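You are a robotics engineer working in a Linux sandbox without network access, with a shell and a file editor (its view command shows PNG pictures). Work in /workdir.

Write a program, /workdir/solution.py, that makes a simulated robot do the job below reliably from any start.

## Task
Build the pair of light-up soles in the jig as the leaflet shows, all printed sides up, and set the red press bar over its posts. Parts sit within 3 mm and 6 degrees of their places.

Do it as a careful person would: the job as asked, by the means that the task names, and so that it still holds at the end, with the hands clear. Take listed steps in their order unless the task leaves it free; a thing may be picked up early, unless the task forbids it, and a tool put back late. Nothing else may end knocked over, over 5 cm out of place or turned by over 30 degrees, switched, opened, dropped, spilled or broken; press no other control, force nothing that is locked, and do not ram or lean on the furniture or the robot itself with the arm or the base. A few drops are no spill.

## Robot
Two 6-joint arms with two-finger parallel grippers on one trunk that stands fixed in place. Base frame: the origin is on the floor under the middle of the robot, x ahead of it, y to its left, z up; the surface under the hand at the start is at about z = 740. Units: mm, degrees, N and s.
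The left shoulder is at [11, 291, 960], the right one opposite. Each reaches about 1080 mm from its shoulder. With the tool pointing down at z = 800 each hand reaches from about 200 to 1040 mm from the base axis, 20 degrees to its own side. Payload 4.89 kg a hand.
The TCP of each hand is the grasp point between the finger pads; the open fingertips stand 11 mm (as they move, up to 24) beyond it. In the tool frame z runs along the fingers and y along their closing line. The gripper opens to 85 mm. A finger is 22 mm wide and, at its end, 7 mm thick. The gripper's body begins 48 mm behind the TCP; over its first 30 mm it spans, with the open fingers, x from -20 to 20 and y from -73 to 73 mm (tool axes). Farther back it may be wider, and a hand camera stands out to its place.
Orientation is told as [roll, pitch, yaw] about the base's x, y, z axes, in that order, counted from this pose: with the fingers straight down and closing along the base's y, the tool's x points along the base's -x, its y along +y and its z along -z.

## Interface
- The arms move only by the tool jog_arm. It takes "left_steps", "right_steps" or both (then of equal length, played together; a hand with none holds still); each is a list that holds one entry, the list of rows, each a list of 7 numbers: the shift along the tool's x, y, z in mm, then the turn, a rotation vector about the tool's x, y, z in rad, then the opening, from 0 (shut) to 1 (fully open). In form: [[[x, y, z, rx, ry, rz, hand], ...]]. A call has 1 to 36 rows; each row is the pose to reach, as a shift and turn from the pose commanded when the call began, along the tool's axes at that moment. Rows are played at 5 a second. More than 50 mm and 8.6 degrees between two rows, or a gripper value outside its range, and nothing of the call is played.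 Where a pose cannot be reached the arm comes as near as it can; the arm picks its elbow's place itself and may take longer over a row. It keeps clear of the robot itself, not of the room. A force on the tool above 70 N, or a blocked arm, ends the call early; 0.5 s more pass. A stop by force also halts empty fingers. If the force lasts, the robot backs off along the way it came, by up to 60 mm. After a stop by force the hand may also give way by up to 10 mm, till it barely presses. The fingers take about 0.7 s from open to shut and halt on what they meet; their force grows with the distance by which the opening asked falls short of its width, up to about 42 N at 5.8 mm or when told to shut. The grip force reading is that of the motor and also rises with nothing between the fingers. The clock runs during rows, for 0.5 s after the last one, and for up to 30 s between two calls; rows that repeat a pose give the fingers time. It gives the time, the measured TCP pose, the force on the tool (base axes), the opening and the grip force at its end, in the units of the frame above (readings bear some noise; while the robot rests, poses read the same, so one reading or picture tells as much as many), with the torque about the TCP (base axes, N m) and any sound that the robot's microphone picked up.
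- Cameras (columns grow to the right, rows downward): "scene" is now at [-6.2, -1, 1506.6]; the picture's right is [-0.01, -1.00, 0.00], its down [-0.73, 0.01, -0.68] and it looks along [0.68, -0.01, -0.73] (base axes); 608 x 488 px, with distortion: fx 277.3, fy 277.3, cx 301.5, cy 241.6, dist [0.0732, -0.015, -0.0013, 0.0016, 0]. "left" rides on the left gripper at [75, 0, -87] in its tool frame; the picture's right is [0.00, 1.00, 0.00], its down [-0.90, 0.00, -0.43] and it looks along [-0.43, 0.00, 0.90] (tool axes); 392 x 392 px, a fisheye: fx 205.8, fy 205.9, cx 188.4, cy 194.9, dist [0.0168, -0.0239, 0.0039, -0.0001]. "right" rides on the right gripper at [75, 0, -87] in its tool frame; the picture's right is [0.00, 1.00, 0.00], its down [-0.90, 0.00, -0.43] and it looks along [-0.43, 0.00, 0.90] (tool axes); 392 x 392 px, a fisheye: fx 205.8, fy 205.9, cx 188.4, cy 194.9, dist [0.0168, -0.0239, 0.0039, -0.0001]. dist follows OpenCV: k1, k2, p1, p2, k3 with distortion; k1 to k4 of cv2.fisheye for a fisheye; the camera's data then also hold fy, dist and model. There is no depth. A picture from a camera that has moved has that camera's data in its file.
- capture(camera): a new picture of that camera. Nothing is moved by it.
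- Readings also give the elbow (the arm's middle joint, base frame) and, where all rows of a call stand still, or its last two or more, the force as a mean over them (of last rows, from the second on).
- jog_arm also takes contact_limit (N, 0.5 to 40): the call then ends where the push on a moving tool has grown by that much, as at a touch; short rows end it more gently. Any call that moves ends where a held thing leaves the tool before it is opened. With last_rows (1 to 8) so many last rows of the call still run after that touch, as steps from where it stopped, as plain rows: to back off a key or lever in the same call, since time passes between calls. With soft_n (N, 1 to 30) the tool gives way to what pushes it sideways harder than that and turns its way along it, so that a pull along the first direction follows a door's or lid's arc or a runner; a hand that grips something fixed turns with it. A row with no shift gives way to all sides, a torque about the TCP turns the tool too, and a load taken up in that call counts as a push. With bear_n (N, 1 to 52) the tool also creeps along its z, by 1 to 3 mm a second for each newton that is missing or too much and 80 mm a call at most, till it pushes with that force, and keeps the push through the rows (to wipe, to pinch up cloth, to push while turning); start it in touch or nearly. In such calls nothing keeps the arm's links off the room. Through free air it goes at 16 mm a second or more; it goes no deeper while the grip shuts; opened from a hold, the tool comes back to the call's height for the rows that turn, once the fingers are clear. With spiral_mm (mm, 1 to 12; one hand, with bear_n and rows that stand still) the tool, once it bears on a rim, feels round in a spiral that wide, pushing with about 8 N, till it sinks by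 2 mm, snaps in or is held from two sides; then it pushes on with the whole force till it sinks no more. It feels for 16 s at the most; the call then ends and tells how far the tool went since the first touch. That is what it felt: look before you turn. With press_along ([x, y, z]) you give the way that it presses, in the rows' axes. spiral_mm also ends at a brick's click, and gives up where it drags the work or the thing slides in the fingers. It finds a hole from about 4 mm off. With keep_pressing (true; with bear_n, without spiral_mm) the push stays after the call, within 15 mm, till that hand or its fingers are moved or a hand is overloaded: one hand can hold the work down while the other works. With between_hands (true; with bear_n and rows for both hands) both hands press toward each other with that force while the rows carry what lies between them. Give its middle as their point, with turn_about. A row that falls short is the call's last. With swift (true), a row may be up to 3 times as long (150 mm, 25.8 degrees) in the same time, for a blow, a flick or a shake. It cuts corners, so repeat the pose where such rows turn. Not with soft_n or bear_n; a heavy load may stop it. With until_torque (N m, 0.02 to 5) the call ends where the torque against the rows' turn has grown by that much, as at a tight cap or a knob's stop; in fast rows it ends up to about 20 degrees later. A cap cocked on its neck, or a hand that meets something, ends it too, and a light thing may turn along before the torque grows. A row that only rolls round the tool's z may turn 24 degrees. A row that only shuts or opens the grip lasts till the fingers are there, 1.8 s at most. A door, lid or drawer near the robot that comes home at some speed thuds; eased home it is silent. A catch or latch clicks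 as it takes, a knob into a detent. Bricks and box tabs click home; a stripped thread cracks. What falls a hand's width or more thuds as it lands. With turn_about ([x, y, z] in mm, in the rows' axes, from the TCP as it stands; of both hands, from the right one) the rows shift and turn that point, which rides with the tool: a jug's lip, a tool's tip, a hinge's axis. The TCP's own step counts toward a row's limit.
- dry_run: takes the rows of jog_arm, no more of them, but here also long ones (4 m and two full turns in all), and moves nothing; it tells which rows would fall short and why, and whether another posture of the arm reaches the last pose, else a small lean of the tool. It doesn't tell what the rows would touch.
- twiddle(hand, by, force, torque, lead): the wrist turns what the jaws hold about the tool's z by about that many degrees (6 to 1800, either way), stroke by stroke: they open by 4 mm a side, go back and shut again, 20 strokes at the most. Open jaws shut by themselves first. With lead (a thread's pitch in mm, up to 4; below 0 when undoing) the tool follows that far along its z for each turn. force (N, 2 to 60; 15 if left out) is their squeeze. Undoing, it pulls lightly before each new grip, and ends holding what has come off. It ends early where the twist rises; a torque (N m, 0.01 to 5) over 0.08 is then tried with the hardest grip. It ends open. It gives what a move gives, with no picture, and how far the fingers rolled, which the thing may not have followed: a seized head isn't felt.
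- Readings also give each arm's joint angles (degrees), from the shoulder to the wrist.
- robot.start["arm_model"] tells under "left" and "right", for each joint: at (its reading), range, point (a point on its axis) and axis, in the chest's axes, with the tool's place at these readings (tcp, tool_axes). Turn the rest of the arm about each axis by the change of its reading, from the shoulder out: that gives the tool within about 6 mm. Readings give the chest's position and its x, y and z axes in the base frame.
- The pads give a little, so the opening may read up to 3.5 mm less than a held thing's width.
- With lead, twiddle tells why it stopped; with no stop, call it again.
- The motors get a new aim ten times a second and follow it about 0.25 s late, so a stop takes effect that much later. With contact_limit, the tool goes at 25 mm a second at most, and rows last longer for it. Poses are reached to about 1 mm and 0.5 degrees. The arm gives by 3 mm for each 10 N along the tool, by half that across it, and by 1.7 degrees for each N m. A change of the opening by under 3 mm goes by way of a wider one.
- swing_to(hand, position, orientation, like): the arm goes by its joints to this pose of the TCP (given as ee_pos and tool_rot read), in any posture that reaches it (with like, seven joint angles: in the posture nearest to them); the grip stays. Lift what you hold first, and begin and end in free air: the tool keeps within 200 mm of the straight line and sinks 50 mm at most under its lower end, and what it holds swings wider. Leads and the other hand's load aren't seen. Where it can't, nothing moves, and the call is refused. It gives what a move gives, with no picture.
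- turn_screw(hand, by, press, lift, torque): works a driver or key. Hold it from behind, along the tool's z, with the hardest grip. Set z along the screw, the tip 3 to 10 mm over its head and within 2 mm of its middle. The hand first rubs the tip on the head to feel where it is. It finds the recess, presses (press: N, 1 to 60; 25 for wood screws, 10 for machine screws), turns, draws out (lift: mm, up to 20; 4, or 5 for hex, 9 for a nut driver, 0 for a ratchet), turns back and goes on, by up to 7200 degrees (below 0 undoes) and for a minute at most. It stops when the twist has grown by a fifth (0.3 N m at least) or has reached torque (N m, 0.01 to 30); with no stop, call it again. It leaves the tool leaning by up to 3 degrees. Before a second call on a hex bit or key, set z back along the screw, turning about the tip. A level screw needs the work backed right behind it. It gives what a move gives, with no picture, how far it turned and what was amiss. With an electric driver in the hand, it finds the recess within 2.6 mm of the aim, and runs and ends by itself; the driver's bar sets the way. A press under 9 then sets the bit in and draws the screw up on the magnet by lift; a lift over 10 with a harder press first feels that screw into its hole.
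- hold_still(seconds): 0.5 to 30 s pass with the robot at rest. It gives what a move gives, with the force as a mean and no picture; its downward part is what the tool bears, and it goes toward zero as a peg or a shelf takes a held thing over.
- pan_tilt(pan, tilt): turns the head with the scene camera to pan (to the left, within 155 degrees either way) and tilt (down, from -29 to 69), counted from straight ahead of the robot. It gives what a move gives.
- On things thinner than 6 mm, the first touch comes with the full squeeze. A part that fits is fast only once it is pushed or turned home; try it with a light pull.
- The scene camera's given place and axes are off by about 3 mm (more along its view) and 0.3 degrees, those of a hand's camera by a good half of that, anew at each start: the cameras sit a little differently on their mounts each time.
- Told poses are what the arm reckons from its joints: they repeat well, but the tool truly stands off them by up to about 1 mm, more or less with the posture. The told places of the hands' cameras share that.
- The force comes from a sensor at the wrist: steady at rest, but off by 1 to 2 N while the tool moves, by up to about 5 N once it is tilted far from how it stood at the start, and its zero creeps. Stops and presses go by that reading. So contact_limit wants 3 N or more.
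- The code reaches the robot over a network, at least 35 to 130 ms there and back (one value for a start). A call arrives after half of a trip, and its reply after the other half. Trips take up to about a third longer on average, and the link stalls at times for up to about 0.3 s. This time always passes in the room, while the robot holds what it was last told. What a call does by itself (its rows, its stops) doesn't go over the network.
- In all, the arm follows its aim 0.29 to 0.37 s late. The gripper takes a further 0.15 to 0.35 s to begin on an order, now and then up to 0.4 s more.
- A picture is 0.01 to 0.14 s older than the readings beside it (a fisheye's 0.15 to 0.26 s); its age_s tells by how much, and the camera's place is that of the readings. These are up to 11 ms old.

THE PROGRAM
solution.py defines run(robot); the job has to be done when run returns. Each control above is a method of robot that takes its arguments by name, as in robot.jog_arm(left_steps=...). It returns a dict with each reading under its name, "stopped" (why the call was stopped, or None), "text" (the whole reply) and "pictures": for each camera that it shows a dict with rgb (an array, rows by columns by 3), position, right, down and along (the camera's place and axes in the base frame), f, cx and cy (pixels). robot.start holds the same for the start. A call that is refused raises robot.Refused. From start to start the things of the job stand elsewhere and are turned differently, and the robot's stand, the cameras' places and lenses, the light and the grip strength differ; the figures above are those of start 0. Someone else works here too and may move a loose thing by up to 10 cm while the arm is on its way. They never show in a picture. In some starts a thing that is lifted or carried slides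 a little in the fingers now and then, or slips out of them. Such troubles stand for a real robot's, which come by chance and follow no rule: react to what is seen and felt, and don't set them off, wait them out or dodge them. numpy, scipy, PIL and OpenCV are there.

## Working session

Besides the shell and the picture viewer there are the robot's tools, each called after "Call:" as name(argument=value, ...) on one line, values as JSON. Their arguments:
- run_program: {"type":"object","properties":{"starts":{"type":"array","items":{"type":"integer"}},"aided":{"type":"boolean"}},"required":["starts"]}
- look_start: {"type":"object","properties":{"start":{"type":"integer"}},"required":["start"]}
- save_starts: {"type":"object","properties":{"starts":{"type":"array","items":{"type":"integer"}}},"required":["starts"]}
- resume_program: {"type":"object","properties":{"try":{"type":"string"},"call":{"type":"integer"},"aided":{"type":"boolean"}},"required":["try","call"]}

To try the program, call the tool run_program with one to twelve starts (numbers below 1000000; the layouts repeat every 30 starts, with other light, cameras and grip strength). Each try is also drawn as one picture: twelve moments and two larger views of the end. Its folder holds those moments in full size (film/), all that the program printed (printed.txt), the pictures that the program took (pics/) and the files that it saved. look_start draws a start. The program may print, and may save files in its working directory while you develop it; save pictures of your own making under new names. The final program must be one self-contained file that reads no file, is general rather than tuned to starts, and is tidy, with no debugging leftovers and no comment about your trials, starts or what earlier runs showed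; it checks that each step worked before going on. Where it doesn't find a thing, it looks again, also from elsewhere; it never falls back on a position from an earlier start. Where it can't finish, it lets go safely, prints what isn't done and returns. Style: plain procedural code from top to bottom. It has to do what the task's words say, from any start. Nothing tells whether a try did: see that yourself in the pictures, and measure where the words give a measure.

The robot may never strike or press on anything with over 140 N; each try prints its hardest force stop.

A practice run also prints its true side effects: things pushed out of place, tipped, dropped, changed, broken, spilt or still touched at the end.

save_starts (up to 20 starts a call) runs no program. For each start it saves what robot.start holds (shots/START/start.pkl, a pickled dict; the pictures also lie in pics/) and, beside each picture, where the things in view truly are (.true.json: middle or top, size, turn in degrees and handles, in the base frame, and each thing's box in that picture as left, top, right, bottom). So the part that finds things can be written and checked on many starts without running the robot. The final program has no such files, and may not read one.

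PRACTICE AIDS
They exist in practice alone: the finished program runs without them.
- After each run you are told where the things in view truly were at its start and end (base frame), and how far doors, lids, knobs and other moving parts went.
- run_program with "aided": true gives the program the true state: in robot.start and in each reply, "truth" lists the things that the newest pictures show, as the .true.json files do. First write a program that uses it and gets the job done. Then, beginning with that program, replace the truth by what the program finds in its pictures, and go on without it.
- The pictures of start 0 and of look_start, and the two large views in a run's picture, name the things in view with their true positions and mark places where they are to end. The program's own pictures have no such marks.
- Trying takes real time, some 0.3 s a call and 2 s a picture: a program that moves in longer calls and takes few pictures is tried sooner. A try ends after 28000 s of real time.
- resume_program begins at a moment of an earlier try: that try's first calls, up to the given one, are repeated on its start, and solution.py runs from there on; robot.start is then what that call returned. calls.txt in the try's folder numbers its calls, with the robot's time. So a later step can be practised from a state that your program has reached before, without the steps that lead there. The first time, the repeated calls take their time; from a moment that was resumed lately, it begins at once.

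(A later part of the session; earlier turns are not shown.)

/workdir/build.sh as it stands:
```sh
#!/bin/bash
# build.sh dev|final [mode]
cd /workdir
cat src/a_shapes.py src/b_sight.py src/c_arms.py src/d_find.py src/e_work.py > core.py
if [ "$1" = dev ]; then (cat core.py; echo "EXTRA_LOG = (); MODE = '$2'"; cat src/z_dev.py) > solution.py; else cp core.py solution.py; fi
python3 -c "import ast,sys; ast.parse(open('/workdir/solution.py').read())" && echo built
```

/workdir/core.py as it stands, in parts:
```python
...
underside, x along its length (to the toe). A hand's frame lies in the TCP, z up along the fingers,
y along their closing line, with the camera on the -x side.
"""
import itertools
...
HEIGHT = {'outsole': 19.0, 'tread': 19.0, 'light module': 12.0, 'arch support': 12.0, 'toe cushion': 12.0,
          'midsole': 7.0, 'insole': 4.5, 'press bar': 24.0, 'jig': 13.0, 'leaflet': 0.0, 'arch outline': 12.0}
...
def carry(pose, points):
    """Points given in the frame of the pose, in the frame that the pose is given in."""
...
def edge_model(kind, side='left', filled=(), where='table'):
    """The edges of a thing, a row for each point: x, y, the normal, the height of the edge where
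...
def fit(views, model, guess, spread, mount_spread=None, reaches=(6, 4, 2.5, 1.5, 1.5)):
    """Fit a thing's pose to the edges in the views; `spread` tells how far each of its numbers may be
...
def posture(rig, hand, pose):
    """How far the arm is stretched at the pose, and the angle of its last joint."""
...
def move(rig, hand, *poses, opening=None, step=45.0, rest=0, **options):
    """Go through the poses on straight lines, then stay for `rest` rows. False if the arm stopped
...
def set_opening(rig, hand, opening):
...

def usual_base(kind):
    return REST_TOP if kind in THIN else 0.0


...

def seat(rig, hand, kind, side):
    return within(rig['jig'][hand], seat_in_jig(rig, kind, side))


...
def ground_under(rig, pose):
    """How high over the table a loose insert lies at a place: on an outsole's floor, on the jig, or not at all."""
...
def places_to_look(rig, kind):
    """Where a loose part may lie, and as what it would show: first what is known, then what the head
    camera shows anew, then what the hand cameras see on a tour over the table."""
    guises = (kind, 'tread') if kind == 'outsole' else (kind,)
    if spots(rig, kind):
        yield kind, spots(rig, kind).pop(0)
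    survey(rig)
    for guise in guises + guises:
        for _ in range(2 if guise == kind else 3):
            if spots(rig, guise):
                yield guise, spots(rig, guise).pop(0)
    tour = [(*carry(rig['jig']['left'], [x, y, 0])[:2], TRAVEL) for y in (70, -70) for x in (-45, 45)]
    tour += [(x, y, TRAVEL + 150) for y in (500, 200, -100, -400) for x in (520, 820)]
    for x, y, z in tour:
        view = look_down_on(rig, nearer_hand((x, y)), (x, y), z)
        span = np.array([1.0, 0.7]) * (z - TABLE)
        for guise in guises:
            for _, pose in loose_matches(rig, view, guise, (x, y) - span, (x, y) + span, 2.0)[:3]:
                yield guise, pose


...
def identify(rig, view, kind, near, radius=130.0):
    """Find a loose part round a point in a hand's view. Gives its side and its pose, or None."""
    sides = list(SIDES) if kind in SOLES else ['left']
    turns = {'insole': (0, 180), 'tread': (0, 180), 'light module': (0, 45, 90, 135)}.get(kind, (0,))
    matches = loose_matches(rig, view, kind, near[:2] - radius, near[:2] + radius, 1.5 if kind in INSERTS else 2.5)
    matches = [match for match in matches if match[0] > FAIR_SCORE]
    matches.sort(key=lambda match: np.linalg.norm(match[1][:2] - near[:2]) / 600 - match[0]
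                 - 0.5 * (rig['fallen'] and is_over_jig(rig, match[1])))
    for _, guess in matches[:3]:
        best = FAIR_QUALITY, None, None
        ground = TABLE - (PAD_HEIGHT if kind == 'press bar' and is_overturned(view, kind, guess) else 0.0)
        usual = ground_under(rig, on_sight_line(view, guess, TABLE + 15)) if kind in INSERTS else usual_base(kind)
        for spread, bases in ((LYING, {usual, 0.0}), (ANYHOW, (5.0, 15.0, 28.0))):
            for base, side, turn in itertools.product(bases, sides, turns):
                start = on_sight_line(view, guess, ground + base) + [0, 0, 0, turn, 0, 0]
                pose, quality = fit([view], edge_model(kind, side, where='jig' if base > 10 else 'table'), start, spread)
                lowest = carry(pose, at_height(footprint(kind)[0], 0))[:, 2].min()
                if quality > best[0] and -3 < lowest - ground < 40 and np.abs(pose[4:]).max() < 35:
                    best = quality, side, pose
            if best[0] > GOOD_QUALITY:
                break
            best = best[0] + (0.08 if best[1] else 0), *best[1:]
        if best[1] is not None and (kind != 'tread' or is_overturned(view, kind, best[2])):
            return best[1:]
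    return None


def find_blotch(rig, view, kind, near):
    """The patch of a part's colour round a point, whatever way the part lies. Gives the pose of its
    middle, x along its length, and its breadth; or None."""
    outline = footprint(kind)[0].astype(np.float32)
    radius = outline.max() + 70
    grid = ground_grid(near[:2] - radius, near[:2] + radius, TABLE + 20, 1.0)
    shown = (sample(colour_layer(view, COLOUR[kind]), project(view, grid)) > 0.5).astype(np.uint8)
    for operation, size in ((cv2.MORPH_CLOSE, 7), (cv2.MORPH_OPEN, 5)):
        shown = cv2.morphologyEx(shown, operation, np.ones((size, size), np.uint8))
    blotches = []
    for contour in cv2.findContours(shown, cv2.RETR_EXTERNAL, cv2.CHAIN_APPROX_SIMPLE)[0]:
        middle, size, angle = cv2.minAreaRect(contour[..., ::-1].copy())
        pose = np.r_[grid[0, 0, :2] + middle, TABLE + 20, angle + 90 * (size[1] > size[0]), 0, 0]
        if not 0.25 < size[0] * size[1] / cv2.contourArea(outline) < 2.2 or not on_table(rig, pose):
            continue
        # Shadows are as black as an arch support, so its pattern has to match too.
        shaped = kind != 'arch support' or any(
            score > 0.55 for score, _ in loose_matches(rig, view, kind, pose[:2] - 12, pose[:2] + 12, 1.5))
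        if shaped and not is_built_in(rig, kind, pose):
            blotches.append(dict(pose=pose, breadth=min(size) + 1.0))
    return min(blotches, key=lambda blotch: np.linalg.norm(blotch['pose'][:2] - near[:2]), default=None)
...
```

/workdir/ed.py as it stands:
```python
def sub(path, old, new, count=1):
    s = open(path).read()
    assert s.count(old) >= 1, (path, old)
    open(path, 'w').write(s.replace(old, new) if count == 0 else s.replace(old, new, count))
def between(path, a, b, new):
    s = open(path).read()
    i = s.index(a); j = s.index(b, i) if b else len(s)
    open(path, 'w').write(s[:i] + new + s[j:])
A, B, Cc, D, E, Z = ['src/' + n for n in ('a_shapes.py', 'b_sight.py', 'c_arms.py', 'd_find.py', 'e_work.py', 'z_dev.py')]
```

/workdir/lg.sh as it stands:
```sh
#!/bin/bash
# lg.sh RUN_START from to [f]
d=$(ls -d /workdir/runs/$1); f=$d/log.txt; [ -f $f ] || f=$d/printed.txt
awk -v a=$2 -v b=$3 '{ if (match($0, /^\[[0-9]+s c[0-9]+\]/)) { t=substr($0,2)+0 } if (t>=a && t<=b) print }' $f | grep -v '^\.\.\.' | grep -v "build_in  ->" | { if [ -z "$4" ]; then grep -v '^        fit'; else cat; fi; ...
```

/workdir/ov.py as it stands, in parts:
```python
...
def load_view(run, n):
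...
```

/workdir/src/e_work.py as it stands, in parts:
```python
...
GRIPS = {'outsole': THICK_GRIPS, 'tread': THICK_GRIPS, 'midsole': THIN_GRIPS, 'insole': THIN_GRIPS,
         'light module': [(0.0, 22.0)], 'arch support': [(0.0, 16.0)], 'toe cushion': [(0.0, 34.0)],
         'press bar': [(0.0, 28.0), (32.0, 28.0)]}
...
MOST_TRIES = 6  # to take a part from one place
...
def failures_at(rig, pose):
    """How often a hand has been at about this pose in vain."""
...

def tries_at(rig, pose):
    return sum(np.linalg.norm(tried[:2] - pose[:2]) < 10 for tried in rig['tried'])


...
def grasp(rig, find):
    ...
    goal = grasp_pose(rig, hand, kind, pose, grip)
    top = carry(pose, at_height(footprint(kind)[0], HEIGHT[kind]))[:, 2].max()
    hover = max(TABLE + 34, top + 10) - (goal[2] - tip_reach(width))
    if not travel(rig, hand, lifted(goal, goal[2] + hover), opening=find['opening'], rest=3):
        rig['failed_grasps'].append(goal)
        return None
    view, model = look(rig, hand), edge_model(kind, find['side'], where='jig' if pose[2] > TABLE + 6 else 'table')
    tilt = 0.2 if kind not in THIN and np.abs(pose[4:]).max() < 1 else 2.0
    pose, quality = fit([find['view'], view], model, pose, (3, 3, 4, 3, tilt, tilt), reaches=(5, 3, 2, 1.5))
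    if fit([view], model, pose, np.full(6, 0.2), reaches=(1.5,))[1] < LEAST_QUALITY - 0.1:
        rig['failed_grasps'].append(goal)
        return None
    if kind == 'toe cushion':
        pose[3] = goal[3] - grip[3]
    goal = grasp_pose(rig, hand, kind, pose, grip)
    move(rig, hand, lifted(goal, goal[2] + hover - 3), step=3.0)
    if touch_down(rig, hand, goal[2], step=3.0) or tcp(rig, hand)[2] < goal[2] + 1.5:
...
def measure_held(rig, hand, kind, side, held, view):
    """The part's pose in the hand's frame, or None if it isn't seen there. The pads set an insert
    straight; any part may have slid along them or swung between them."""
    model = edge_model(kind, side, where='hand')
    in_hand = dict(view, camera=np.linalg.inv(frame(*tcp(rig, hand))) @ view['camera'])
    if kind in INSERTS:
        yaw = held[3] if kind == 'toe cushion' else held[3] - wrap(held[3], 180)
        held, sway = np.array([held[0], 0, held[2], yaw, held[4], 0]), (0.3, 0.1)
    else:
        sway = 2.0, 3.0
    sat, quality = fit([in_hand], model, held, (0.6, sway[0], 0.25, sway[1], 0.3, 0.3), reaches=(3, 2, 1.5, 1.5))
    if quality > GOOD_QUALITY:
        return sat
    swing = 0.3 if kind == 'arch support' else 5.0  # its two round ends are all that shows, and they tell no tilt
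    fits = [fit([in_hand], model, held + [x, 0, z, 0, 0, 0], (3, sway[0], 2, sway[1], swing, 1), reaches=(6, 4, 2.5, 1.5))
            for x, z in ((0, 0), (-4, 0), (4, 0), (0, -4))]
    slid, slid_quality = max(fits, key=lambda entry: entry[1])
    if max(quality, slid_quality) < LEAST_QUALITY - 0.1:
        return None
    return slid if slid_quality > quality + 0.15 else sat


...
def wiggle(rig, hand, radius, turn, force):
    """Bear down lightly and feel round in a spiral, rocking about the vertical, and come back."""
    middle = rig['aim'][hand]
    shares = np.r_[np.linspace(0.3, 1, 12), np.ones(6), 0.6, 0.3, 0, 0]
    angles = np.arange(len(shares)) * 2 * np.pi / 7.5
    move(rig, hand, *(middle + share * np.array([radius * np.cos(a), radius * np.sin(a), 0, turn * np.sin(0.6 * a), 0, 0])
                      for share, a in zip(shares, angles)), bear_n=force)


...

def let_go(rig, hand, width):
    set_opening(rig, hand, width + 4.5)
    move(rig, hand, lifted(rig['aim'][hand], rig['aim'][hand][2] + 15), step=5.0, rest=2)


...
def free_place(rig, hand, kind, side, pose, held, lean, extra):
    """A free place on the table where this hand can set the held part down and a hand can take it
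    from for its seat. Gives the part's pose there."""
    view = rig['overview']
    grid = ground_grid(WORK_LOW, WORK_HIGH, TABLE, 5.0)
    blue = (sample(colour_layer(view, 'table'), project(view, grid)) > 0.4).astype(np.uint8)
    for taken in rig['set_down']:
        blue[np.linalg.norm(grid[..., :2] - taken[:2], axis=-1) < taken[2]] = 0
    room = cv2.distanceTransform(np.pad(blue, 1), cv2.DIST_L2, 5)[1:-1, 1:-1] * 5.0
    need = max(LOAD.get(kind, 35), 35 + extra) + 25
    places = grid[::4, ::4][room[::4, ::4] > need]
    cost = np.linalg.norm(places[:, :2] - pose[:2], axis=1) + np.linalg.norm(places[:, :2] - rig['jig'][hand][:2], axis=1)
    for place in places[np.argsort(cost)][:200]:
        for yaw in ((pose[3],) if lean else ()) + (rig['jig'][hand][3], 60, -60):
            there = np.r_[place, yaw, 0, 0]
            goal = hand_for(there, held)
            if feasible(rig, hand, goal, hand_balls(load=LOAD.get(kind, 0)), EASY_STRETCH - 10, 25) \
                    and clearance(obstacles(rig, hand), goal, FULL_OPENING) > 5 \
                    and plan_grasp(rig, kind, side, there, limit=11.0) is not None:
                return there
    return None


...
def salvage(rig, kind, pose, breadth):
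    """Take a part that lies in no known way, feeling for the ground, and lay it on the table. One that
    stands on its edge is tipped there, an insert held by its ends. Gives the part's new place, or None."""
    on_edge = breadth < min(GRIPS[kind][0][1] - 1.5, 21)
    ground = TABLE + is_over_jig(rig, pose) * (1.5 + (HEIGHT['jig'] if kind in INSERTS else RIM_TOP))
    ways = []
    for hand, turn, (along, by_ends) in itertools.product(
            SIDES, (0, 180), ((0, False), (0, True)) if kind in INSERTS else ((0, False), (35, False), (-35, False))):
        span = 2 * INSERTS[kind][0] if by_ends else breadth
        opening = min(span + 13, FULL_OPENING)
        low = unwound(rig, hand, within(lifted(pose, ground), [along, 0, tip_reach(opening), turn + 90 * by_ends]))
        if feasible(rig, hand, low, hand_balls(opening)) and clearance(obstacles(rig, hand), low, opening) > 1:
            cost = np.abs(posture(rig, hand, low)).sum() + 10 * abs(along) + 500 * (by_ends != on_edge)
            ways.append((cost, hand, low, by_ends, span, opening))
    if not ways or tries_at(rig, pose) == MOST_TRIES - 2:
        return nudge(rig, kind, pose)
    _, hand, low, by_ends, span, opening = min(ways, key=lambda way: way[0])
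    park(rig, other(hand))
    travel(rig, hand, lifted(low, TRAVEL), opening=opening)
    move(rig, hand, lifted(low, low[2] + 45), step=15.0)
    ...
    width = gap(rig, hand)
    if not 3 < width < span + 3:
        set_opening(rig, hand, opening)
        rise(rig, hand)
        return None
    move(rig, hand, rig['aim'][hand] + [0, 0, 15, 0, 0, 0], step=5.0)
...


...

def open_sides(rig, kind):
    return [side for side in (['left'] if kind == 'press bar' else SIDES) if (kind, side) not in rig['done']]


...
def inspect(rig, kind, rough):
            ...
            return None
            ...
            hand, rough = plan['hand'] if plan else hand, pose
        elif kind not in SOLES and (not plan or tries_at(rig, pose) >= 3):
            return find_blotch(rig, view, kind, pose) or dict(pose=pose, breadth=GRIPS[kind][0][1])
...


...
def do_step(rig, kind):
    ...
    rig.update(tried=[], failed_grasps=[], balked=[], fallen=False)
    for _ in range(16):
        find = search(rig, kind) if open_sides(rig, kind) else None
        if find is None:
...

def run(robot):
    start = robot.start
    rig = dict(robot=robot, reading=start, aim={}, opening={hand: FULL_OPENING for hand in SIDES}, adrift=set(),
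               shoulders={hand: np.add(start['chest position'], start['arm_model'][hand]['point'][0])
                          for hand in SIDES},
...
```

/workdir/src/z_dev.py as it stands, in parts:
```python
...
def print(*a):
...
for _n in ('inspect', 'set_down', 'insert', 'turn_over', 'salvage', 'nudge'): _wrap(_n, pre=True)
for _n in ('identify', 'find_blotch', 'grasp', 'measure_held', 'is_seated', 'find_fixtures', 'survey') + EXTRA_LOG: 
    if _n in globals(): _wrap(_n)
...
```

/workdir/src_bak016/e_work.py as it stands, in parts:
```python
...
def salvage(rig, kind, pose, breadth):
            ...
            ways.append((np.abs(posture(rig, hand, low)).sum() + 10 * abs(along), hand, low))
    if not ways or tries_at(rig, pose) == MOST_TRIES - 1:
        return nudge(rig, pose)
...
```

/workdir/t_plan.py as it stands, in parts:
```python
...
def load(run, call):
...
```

```bash
cd /workdir && cat t_where.py; for s in 1 8 4; do grep -n "DROP" runs/018_start$s/log.txt | tail -1; awk '/DROP/{c++} c>=2 && /fit \[/ {print $2; exit}' runs/018_start$s/log.txt; ls runs/018_start$s/view*.pkl | wc -l; done
```

```text
"""t_where.py run:x:y:first:last:half ... : the hand view (numbers first..last) nearest above a point"""
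import sys, glob, pickle, numpy as np, cv2, core as C, ov
tiles=[]
for a in sys.argv[1:]:
    r,x,y,n0,n1,half = a.split(':'); run = glob.glob(f'runs/{r}*')[0]; p=np.array([float(x),float(y),755.]); best=None
    for n in range(int(n0), int(n1)+1):
        try: pic = pickle.load(open(f'{run}/view{n}.pkl','rb'))[0]
        except Exception: continue
        if pic['model']!='fisheye': continue
        d = np.linalg.norm(np.array(pic['position'])-p-[0,0,180])
        if best is None or d<best[0]: best=d,n
    v,_=ov.load_view(run,best[1]); c=C.project(v,p); h=float(half); s=200/h
    M=np.array([[s,0,200-s*c[0]],[0,s,200-s*c[1]]]); img=cv2.warpAffine(np.clip(v['image'],0,255).astype(np.uint8),M,(400,400),flags=cv2.INTER_CUBIC)
    cv2.putText(img,f'{r} v{best[1]}',(4,16),0,0.5,(255,255,0),1); tiles.append(img); print(r,best)
ov.sheet(tiles, min(4,len(tiles)))
234:      DROP at row 9 of 16
[45]
183
197:      DROP at row 11 of 16
[36]
138
156:      DROP at row 8 of 13
[34]
307
```

```bash
cd /workdir && python3 t_where.py 018_start1:641:30:46:120:70 018_start8:612:99:37:138:70 018_start4:734:153:35:120:70 018_start6:613:235:42:42:70 && ls -d runs/018_start1*
```

```text
018_start1 (np.float64(118.86702654647334), 62)
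018_start8 (np.float64(1.8708286933869267), 61)
018_start4 (np.float64(1.7720045146669434), 89)
018_start6 (np.float64(29.32490409191476), 42)
runs/018_start1
runs/018_start10
runs/018_start12
runs/018_start16
```

View /workdir/v/m.png

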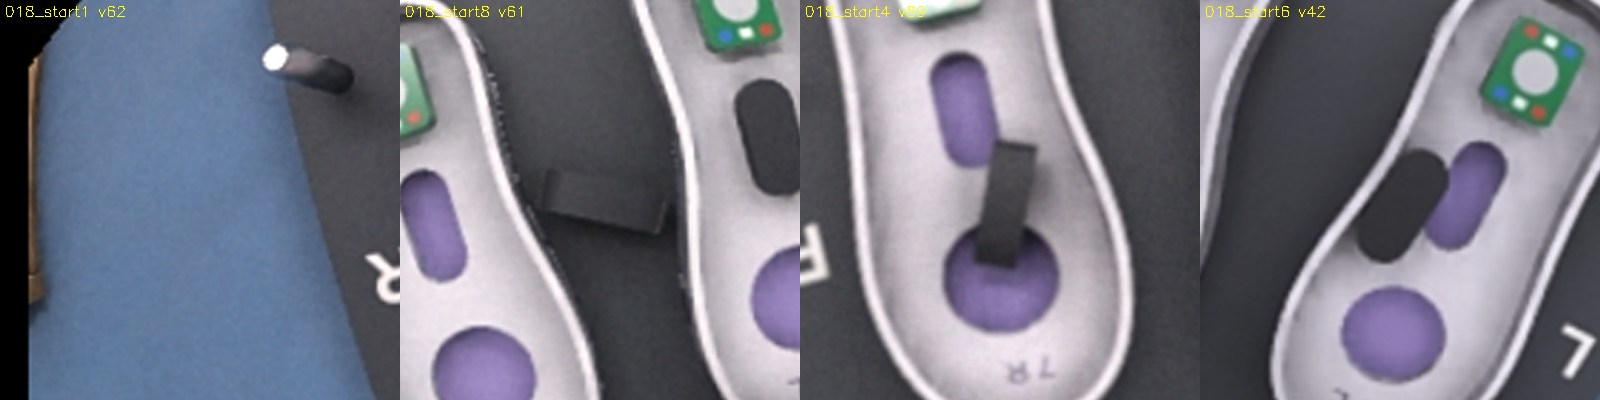

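```bash
cd /workdir && ./after2.sh 018_start1 2 70 | tail -n +33; echo; W=200 ./lg.sh 018_start1 484 487 f | head -40
```

```text
[524s] grasp [] -> None 
[526s] identify [arch] -> [left (639.3 30.0 768.4 0.0 0.6 0.0)] 
 (1 None)
[526s] inspect -> {pose=(639.3 30.0 768.4 0.0 0.6 0.0) breadth=16.0} 
[526s] > salvage [ arch (639.3 30.0 768.4 0.0 0.6 0.0) 16.0] {}
[526s] > nudge [ arch (639.3 30.0 768.4 0.0 0.6 0.0)] {}
[539s] salvage -> (639.3 18.0 740 -180 0 0) 
[545s] identify [arch] -> [left (640.1 28.8 774.4 -0.4 -9.8 1.7)] 
 (1 None)
[545s] inspect -> {pose=(640.1 28.8 774.4 -0.4 -9.8 1.7) breadth=16.0} 
[545s] > salvage [ arch (640.1 28.8 774.4 -0.4 -9.8 1.7) 16.0] {}
[545s] > nudge [ arch (640.1 28.8 774.4 -0.4 -9.8 1.7)] {}
[557s] salvage -> (644.2 17.5 740 -160 0 0) 
[562s] identify [arch] -> [left (607.8 124.9 779.4 8.2 2.3 15)] 
 (2 None)
[567s] identify [arch] -> [left (642.5 29.4 752.9 3.2 -4.3 0.2)] 
[570s] identify [arch] -> [left (644.9 29.4 769.2 0.2 -23.9 -2.2)] 
 (1 None)
[570s] inspect -> {pose=(644.9 29.4 769.2 0.2 -23.9 -2.2) breadth=16.0} 
[570s] > salvage [ arch (644.9 29.4 769.2 0.2 -23.9 -2.2) 16.0] {}
[570s] > nudge [ arch (644.9 29.4 769.2 0.2 -23.9 -2.2)] {}
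 move left touch STOP (618.4 44.5 783.8 -119.9 -0.1 -0.1) gap 1.7 
[580s] salvage -> (655.3 23.4 740 -120 0 0) 
[590s] identify [arch] -> [left (644.1 24.6 777.3 -0.5 6.1 -16.7)] 
[600s] identify [arch] -> [left (642.0 28.5 771.4 0.3 -12.3 -4.5)] 
 (1 None)
[600s] inspect -> {pose=(642.0 28.5 771.4 0.3 -12.3 -4.5) breadth=16.0} 
 truth [('arch supp', [641.0, 30.0, 759.0], -1.0, 180)]
 (1 None)
 truth [('arch supp', [604.0, 202.0, 758.0], 180.0, 0), ('arch supp', [641.0, 30.0, 759.0], -1.0, 180)]
 (31 None)
[678s] identify [arch] -> [left (640.7 30.5 753.5 -1.2 -0.0 -0.1)] 
 (1 None)
[678s] inspect -> {pose=(640.7 30.5 753.5 -1.2 -0.0 -0.1) breadth=16.0} 
 (2 None)
[682s] identify [arch] -> [left (649.4 267.3 753.0 0.8 0.0 -0.0)] 
 (3 None)
[696s] identify [arch] -> [left (642.1 27.1 768.2 -0.5 5.2 -5.6)] 

[484s c294]   identify [arch support] -> [left (641.14 30.43 753.48 -1.38 -0.15 -0.03)] 
        truth [('arch supp', [604.0, 202.0, 758.0], 180.0, 0), ('arch supp', [641.0, 30.0, 759.0], -1.0, 180)]
        fit [86] (638.14 28.59 740.07 0.22 0 -0) q=0.25
        fit [86] (640.8 29.64 753.49 5.05 -0 0) q=0.32
        fit [86] (643.35 32.14 799.47 0.02 0.66 0.89) q=0.30
        fit [86] (639.51 29.82 768.79 0.54 -2.39 -0.95) q=0.57
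        fit [86] (637.49 34.65 783.93 0.12 1.27 24.19) q=0.58
[486s c296]   identify [arch support] -> [left (639.51 29.82 768.79 0.54 -2.39 -0.95)] 
        truth [('arch supp', [604.0, 202.0, 758.0], 180.0, 0), ('arch supp', [641.0, 30.0, 759.0], -1.0, 180)]
[486s c296]   inspect  -> {hand=left grip=(0 0 30.28 0 0 0) width=16.00 opening=25.00 direct=True cost=6.80 kind=arch support side=right pose=(639.51 29.82 768.79 0.54 -2.39 -0.95) view= overturned=Fa
        fit [86, 87] (639.82 30.02 765.01 0.25 -7.65 -0) q=0.44
        fit [87] (639.4 30.14 764.88 0.19 -7.78 -0.03) q=0.48
      move left touch ok (639.8 29.8 795.4 0.1 0.1 0) want (639.82 30.02 795.3 0.25 0 0) F [0.2, 0.6, 0.8] gap 25.2  
      move left  ok (639.8 29.8 795.4 0.1 0.1 0) want  F [0.1, 0.7, 1.2] gap 8.1  
      move left  ok (639.8 29.8 795.4 0.1 0.1 0) want  F [-0.5, 0.2, 1.4] gap 25.2  
```

```bash
cd /workdir && ./after2.sh 018_start27 1 50
```

```text
[176s] insert -> False 
[181s] is_seated [left mod left] -> False 
 truth [('light mod', [579.0, 360.0, 756.0], 236.0, 53), ('light mod', [529.0, 279.0, 746.0], -84.0, 0)]
 (3 None)
 truth [('light mod', [579.0, 360.0, 756.0], 236.0, 53)]
[192s] identify [mod] -> [left (528.0 279.7 741.0 95.8 -0 -0)] 
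 truth [('light mod', [579.0, 360.0, 756.0], 236.0, 53), ('light mod', [529.0, 279.0, 746.0], -84.0, 0)]
[192s] inspect -> {hand=left grip=(0 0 30.6 180 0 0) width=22.0 opening=31.0 direct=True cost=5.1
[204s] grasp [] -> (-0.4 0.3 -30.4 179.9 -0.2 -0.0) 
[212s] insert -> True 
 move left touch STOP (559.5 152.1 787.7 -0.2 0 -0.1) gap 2.4 
[227s] is_seated [left mod left] -> True 
 truth [('light mod', [579.0, 360.0, 756.0], 236.0, 53), ('light mod', [561.0, 152.0, 758.0], 1.0, 0)]
 (1 None)
[229s] find_blotch [mod] -> {pose=(578.4 362.4 760 180 0 0) breadth=25.0} 
[229s] inspect -> {pose=(578.4 362.4 760 180 0 0) breadth=25.0} 
[229s] > salvage [ mod (578.4 362.4 760 180 0 0) 25.0] {}
 move left touch STOP (578.3 362.2 785.7 -0.1 0.1 0) gap 38.1 
[243s] salvage -> None 
 truth [('light mod', [581.0, 356.0, 750.0], 205.0, 18)]
[250s] identify [mod] -> [left (579.9 354.6 740.2 22.6 -0.0 0.0)] 
 truth [('light mod', [581.0, 356.0, 750.0], 205.0, 18), ('light mod', [561.0, 152.0, 758.0], 1.0, 0)]
[250s] inspect -> {hand=left grip=(0 0 30.6 0 0 0) width=22.0 opening=31.0 direct=True cost=94.3
 move left touch STOP (580.4 355.1 786.5 24 0.2 0) gap 30.8 
[258s] grasp [] -> None 
[261s] identify [mod] -> [left (580.0 354.8 740.5 23.1 -0.0 0.0)] 
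[261s] inspect -> {hand=left grip=(0 0 30.6 180 0 0) width=22.0 opening=31.0 direct=True cost=96.8
 move left touch STOP (579.5 354.7 786.5 -156.3 0.1 0.1) gap 31.3 
[272s] grasp [] -> None 
[278s] identify [mod] -> [left (580.1 354.7 740.4 22.7 -0.0 0.0)] 
[278s] find_blotch [mod] -> {pose=(580.3 355.1 760 23.9 0 0) breadth=24.6} 
[278s] inspect -> {pose=(580.3 355.1 760 23.9 0 0) breadth=24.6} 
[278s] > salvage [ mod (580.3 355.1 760 23.9 0 0) 24.6] {}
[278s] > nudge [ mod (580.3 355.1 760 23.9 0 0)] {}
[287s] salvage -> (580.3 367.1 740 0 0 0) 
[289s] identify [mod] -> [left (580.1 363.0 740.4 -2.3 5.9 -2.0)] 
 truth [('light mod', [582.0, 364.0, 749.0], 178.0, 21), ('light mod', [561.0, 152.0, 758.0], 1.0, 0)]
[289s] find_blotch [mod] -> {pose=(581.5 364.4 760 180 0 0) breadth=24.0} 
[289s] inspect -> {pose=(581.5 364.4 760 180 0 0) breadth=24.0} 
[289s] > salvage [ mod (581.5 364.4 760 180 0 0) 24.0] {}
 move left touch STOP (582 364.2 785.8 -0 -0.1 -0.1) gap 36.7 
[303s] salvage -> None 
 truth [('light mod', [582.0, 364.0, 749.0], 178.0, 21)]
[308s] identify [mod] -> [left (581.0 363.2 739.6 -1.8 -0.0 0.0)] 
 truth [('light mod', [582.0, 364.0, 749.0], 178.0, 21), ('light mod', [561.0, 152.0, 758.0], 1.0, 0)]
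[308s] find_blotch [mod] -> {pose=(581.4 364.1 760 180 0 0) breadth=25.0} 
[308s] inspect -> {pose=(581.4 364.1 760 180 0 0) breadth=25.0} 
[308s] > salvage [ mod (581.4 364.1 760 180 0 0) 25.0] {}
 move left touch STOP (581.4 364 785.7 -0.2 -0.1 0) gap 38.4 
[322s] salvage -> None 
```

```bash
cd /workdir && python3 - <<'EOF'
from ed import *
sub(E, "on_edge = breadth < min(GRIPS[kind][0][1] - 1.5, 21)", "on_edge = breadth < min(GRIPS[kind][0][1], 21)")
sub(E, "if not ways or tries_at(rig, pose) == MOST_TRIES - 2:", "if not ways or tries_at(rig, pose) == MOST_TRIES - 1:")
sub(E, "(not plan or tries_at(rig, pose) >= 3)", "(not plan or tries_at(rig, pose) >= 2)")
sub(E, """            cost = np.abs(posture(rig, hand, low)).sum() + 10 * abs(along) + 500 * (by_ends != on_edge)
            ways.append((cost, hand, low, by_ends, span, opening))
""", """            cost = np.abs(posture(rig, hand, low)).sum() + 10 * abs(along) + 500 * (by_ends != on_edge)
            ways.append((cost + 200 * failures_at(rig, low), hand, low, by_ends, span, opening))
""")
sub(E, """    if not 3 < width < span + 3:
        set_opening(rig, hand, opening)
""", """    if not 3 < width < span + 3:
        rig['failed_grasps'].append(low)
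        set_opening(rig, hand, opening)
""")
sub(E, "    for _ in range(16):\n        find = search", "    for _ in range(20):\n        find = search")
sub(D, """    for contour in cv2.findContours(shown, cv2.RETR_EXTERNAL, cv2.CHAIN_APPROX_SIMPLE)[0]:
        middle, size, angle = cv2.minAreaRect(contour[..., ::-1].copy())
""", """    count, labels = cv2.connectedComponents(shown)
    for label in range(1, count):
        middle, size, angle = cv2.minAreaRect(np.argwhere(labels == label).astype(np.float32))
""")
sub(D, """        # Shadows are as black as an arch support, so its pattern has to match too.
        shaped = kind != 'arch support' or any(
""", """        # Outside the white outsoles, shadows are as black as an arch support, so its pattern has to match too.
        shaped = kind != 'arch support' or ground_under(rig, pose) > HEIGHT['jig'] or any(
""")
sub(D, """    tour = [(*carry(rig['jig']['left']""", """    if rig['fallen']:
        yield kind, rig['jig']['left']
    tour = [(*carry(rig['jig']['left']""")
EOF
./build.sh dev && cat > t_blot2.py <<'EOF'
import sys, glob, pickle, numpy as np, core as C, ov
run='runs/018_start4'
rigs=sorted(glob.glob(run+'/rig*.pkl'), key=lambda p:int(p.split('rig')[-1][:-4]))
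for p in rigs[4:9]:
    rig,a,n=pickle.load(open(p,'rb'))
    if a[0]!='arch support': continue
    for m in (n+1,n+2):
        v,_=ov.load_view(run,m)
        if v['model']!='fisheye': continue
        print(p,m,np.round(a[1],0),C.find_blotch(rig,v,a[0],a[1]))
EOF
python3 t_blot2.py
```

```text
built
runs/018_start4/rig134.pkl 32 [834. -17. 740. 135.   0.   0.] {'pose': array([832.10769501, -15.6615387 , 760.        , 123.69006348,
         0.        ,   0.        ]), 'breadth': 17.36365509033203}
runs/018_start4/rig134.pkl 33 [834. -17. 740. 135.   0.   0.] {'pose': array([831.87692108,  -8.81538544, 760.        , 123.69006348,
         0.        ,   0.        ]), 'breadth': 16.808956146240234}
runs/018_start4/rig156.pkl 35 [715. 200. 741.   0.   0.   0.] {'pose': array([736.21365426, 152.17149268, 760.        , 174.55966949,
         0.        ,   0.        ]), 'breadth': 25.46074676513672}
runs/018_start4/rig156.pkl 36 [715. 200. 741.   0.   0.   0.] {'pose': array([740.09010384, 153.43714439, 760.        , 155.77225494,
         0.        ,   0.        ]), 'breadth': 24.709959030151367}
runs/018_start4/rig163.pkl 38 [876. 139. 740.  75.   0.   0.] {'pose': array([878.07455292, 144.33468475, 760.        ,  81.25383759,
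         0.        ,   0.        ]), 'breadth': 18.790691375732422}
runs/018_start4/rig163.pkl 39 [876. 139. 740.  75.   0.   0.] {'pose': array([881.226828  , 149.14147797, 760.        ,  83.65981293,
         0.        ,   0.        ]), 'breadth': 17.0125732421875}
```

```bash
cd /workdir && cp -r src src_bak018 && python3 - <<'EOF'
import re
p='src/e_work.py'; s=open(p).read()
s=''.join(l for l in s.splitlines(True) if not re.match(r"\s+print\('      (entered|grey|offset|pressed|stuck)", l))
open(p,'w').write(s)
EOF
./build.sh dev && grep -n "print(" core.py; awk 'length>120 {print FILENAME": "FNR": "length}' src/[a-e]_*.py; python3 -m pyflakes core.py 2>&1 | head; python3 - <<'EOF'
import ast,re
s=open('/workdir/core.py').read(); t=ast.parse(s)
names=[n.id for n in ast.walk(t) if isinstance(n,ast.Name) and isinstance(n.ctx,ast.Load)]
for n in t.body:
    if isinstance(n,ast.FunctionDef):
        if n.name not in names and n.name!='run': print('unused fn',n.name)
        used={x.id for x in ast.walk(n) if isinstance(x,ast.Name) and isinstance(x.ctx,ast.Load)}
        for a in n.args.args:
            if a.arg not in used: print('unused arg',n.name,a.arg)
        for x in ast.walk(n):
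            if isinstance(x,ast.Name) and isinstance(x.ctx,ast.Store) and x.id not in used and x.id!='_': print('unused var',n.name,x.id)
        if not ast.get_docstring(n): print('   nodoc',n.name, n.end_lineno-n.lineno)
    elif isinstance(n,ast.Assign):
        for x in ast.walk(n.targets[0]):
            if isinstance(x,ast.Name) and x.id not in names: print('unused const',x.id)
EOF
```

```text
built
118:def footprint(kind, side='left', grow=0.0):
150:        add(footprint(kind, side), np.nan, top, BRIGHTER)
157:        add(footprint(kind, side), np.nan, top, ANY_CHANGE)
161:        add(footprint(kind, side, 0.13), top, top, TINT[kind])
163:        add(footprint(kind, side), top, top, TINT['insole'])
165:        add(footprint(kind), 8.0, top, TINT[kind])
172:            add(footprint(kind), edge if where == 'jig' else foot, edge, ANY_CHANGE)
174:            add(footprint(kind), foot, edge, TINT[kind])
196:        outer, inner, core = ([footprint('arch support', grow=grow)[0]] for grow in (1.5, -1.0, -3.0))
199:    body = [footprint(kind)[0]]
200:    ring = [footprint(kind, grow=12.0)[0]], [footprint(kind, grow=3.0)[0]]
584:            print('A move was refused:', refusal)
866:                lowest = carry(pose, at_height(footprint(kind)[0], 0))[:, 2].min()
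880:    outline = footprint(kind)[0].astype(np.float32)
930:        width = GRIPS[kind][0][1] if square else np.ptp(footprint(kind)[0] @ frame(0, 0, 0, turn)[:2, 1])
956:    outline = footprint(kind, side, 1.5)[0]
974:            clouds.append(carry(seat(rig, hand, kind, side), at_height(footprint(kind, side, grow)[0], HEIGHT[kind])))
1064:    top = carry(pose, at_height(footprint(kind)[0], HEIGHT[kind]))[:, 2].max()
1163:            outline = footprint(kind, grow=2.0)[0]
1233:        face = carry(place, at_height(footprint(kind, grow=-3.0)[0], HEIGHT[kind]))
1301:            behind = carry(relative(line, pose), at_height(footprint(kind)[0], 0))[:, 1].min() - 8.5
1536:        print('The jig was not found.')
1540:    print('Not done: ' + ', '.join(missing) if missing else 'Both soles are built and the press bar is on.')
src/d_find.py: 195: 121
src/e_work.py: 209: 122
src/e_work.py: 242: 122
src/e_work.py: 356: 122
python3.13: No module named pyflakes
   nodoc wrap 1
   nodoc at_height 1
   nodoc pocket_outline 1
   nodoc tip_reach 1
   nodoc sample 2
   nodoc gap 1
   nodoc park 3
   nodoc other 1
   nodoc set_opening 1
   nodoc usual_base 1
   nodoc on_table 1
   nodoc seat 1
   nodoc is_over_jig 1
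   nodoc nearer_hand 1
   nodoc tries_at 1
   nodoc is_holding 1
unused var grasp quality
   nodoc let_go 2
   nodoc open_sides 1
   nodoc run 18
```

```bash
cd /workdir && python3 - <<'EOF'
from ed import *
sub(D, """                pose, quality = fit([view], edge_model(kind, side, where='jig' if base > 10 else 'table'), start, spread)
""", """                model = edge_model(kind, side, where='jig' if base > 10 else 'table')
                pose, quality = fit([view], model, start, spread)
""")
sub(E, """    fits = [fit([in_hand], model, held + [x, 0, z, 0, 0, 0], (3, sway[0], 2, sway[1], swing, 1), reaches=(6, 4, 2.5, 1.5))
            for x, z""", """    spread = 3, sway[0], 2, sway[1], swing, 1
    fits = [fit([in_hand], model, held + [x, 0, z, 0, 0, 0], spread, reaches=(6, 4, 2.5, 1.5))
            for x, z""")
sub(E, """    middle = rig['aim'][hand]
    shares = np.r_[np.linspace(0.3, 1, 12), np.ones(6), 0.6, 0.3, 0, 0]
    angles = np.arange(len(shares)) * 2 * np.pi / 7.5
    move(rig, hand, *(middle + share * np.array([radius * np.cos(a), radius * np.sin(a), 0, turn * np.sin(0.6 * a), 0, 0])
                      for share, a in zip(shares, angles)), bear_n=force)
""", """    shares = np.r_[np.linspace(0.3, 1, 12), np.ones(6), 0.6, 0.3, 0, 0]
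    angles = np.arange(len(shares)) * 2 * np.pi / 7.5
    offsets = np.array([(radius * np.cos(a), radius * np.sin(a), 0, turn * np.sin(0.6 * a), 0, 0) for a in angles])
    move(rig, hand, *(rig['aim'][hand] + shares[:, None] * offsets), bear_n=force)
""")
sub(E, """    cost = np.linalg.norm(places[:, :2] - pose[:2], axis=1) + np.linalg.norm(places[:, :2] - rig['jig'][hand][:2], axis=1)
""", """    cost = sum(np.linalg.norm(places[:, :2] - end[:2], axis=1) for end in (pose, rig['jig'][hand]))
""")
sub(E, "    pose, quality = fit([find['view'], view], model, pose, (3, 3, 4, 3, tilt, tilt), reaches=(5, 3, 2, 1.5))",
       "    pose, _ = fit([find['view'], view], model, pose, (3, 3, 4, 3, tilt, tilt), reaches=(5, 3, 2, 1.5))")
sub(E, '''    """A free place on the table where this hand can set the held part down and a hand can take it
    from for its seat. Gives the part's pose there."""''', '''    """A free place on the table, with `extra` room round it, where this hand can set the held part
    down and a hand can take it from for its seat. Gives the part's pose there, or None."""''')
sub(E, """def let_go(rig, hand, width):
""", '''def let_go(rig, hand, width):
    """Open the fingers just enough, and draw them up from the part."""
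''')
sub(E, """def tries_at(rig, pose):
""", '''def tries_at(rig, pose):
    """How often a part at about this place has been tried in this step."""
''')
sub(E, """def open_sides(rig, kind):
""", '''def open_sides(rig, kind):
    """The sides on which a part of this kind is still missing. The one bar counts as the left."""
''')
sub(D, """def seat(rig, hand, kind, side):
""", '''def seat(rig, hand, kind, side):
    """Where a part belongs, as this arm reckons it."""
''')
sub(D, """def usual_base(kind):
""", '''def usual_base(kind):
    """How high over the table a loose part lies: the thin layers lie on rests."""
''')
sub(E, """def run(robot):
    start = robot.start
""", '''def run(robot):
    """Do the leaflet's steps in their order; a step that fails ends the work."""
    start = robot.start
''')
sub(A, """y along their closing line, with the camera on the -x side.
""", """y along their closing line, with the camera on the -x side. The dict `rig` holds the robot, its last
reading and all that has been measured and done so far.
""")
EOF
./build.sh dev && awk 'length>120 {print FILENAME": "FNR": "length}' src/[a-e]_*.py; cat stats.py
```

```text
built
import re,glob,sys,numpy as np,collections
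np.set_printoptions(precision=1, suppress=True, linewidth=200)
num=lambda s:np.array([float(x) for x in re.findall(r'-?\d+\.?\d*',s)])
off=collections.defaultdict(list); ent=collections.defaultdict(list); pr=[]; wig=collections.Counter(); cnt=collections.Counter(); grey=[]
for d in sorted(sum((glob.glob(f'runs/{p}*') for p in sys.argv[1:]),[])):
    L=open(d+'/log.txt').read().split('\n'); kind=None
    for i,l in enumerate(L):
        m=re.search(r'> insert \[ ([a-z ]+?) (left|right) (left|right) \((.*?)\)',l)
        if m: kind=m[1]; held=num(m[4]); cnt[kind]+=1
        m=re.search(r'measure_held .*-> \((.*?)\)',l)
        if m:
            dd=num(m[1])-held; dd[3]=(dd[3]+180)%360-180
            if np.abs(dd).max()>2.2: print(d[5:],l[:12],kind,'slid',dd)
        if 'move' in l and ' bear ' in l and 'want (' in l: wig[kind]+=1
        if ' entered ' in l: n=num(l); ent[kind].append((n[0],n[1]))
        if l.strip().startswith('offset') and 'insert  -> True' in '\n'.join(L[i-6:i]): off[kind].append(num(l))
        if 'pressed' in l: pr.append(num(l)[1])
        if l.strip().startswith('grey'): grey.append(num(l)[0])
for k in off:
    a=np.array(off[k]); print(k,cnt[k],'wiggles',wig[k],'\n  min',a.min(0)[:6],'max',a.max(0)[:6],'med',np.median(a,0)[:6],'q',np.sort(a[:,6])[:3].tolist())
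for k in ent: a=np.array(ent[k]); print(k,'entered',np.percentile(a[:,0],[0,50,100]),'of',np.percentile(a[:,1],[0,50,100]))
print('pressed',np.percentile(pr,[0,50,100]),'grey',sorted(grey)[:4])
```

```bash
cd /workdir && sed -i "s/'measure_held', 'is_seated', /'measure_held', 'press_home', 'is_seated', /" src/z_dev.py && ./build.sh dev && ls runs/018_start6 | grep -v -E "^(view|rig)[0-9]"
```

```text
built
calls.txt
film
film.png
fits.pkl
log.txt
pics
printed.txt
solution.py
```

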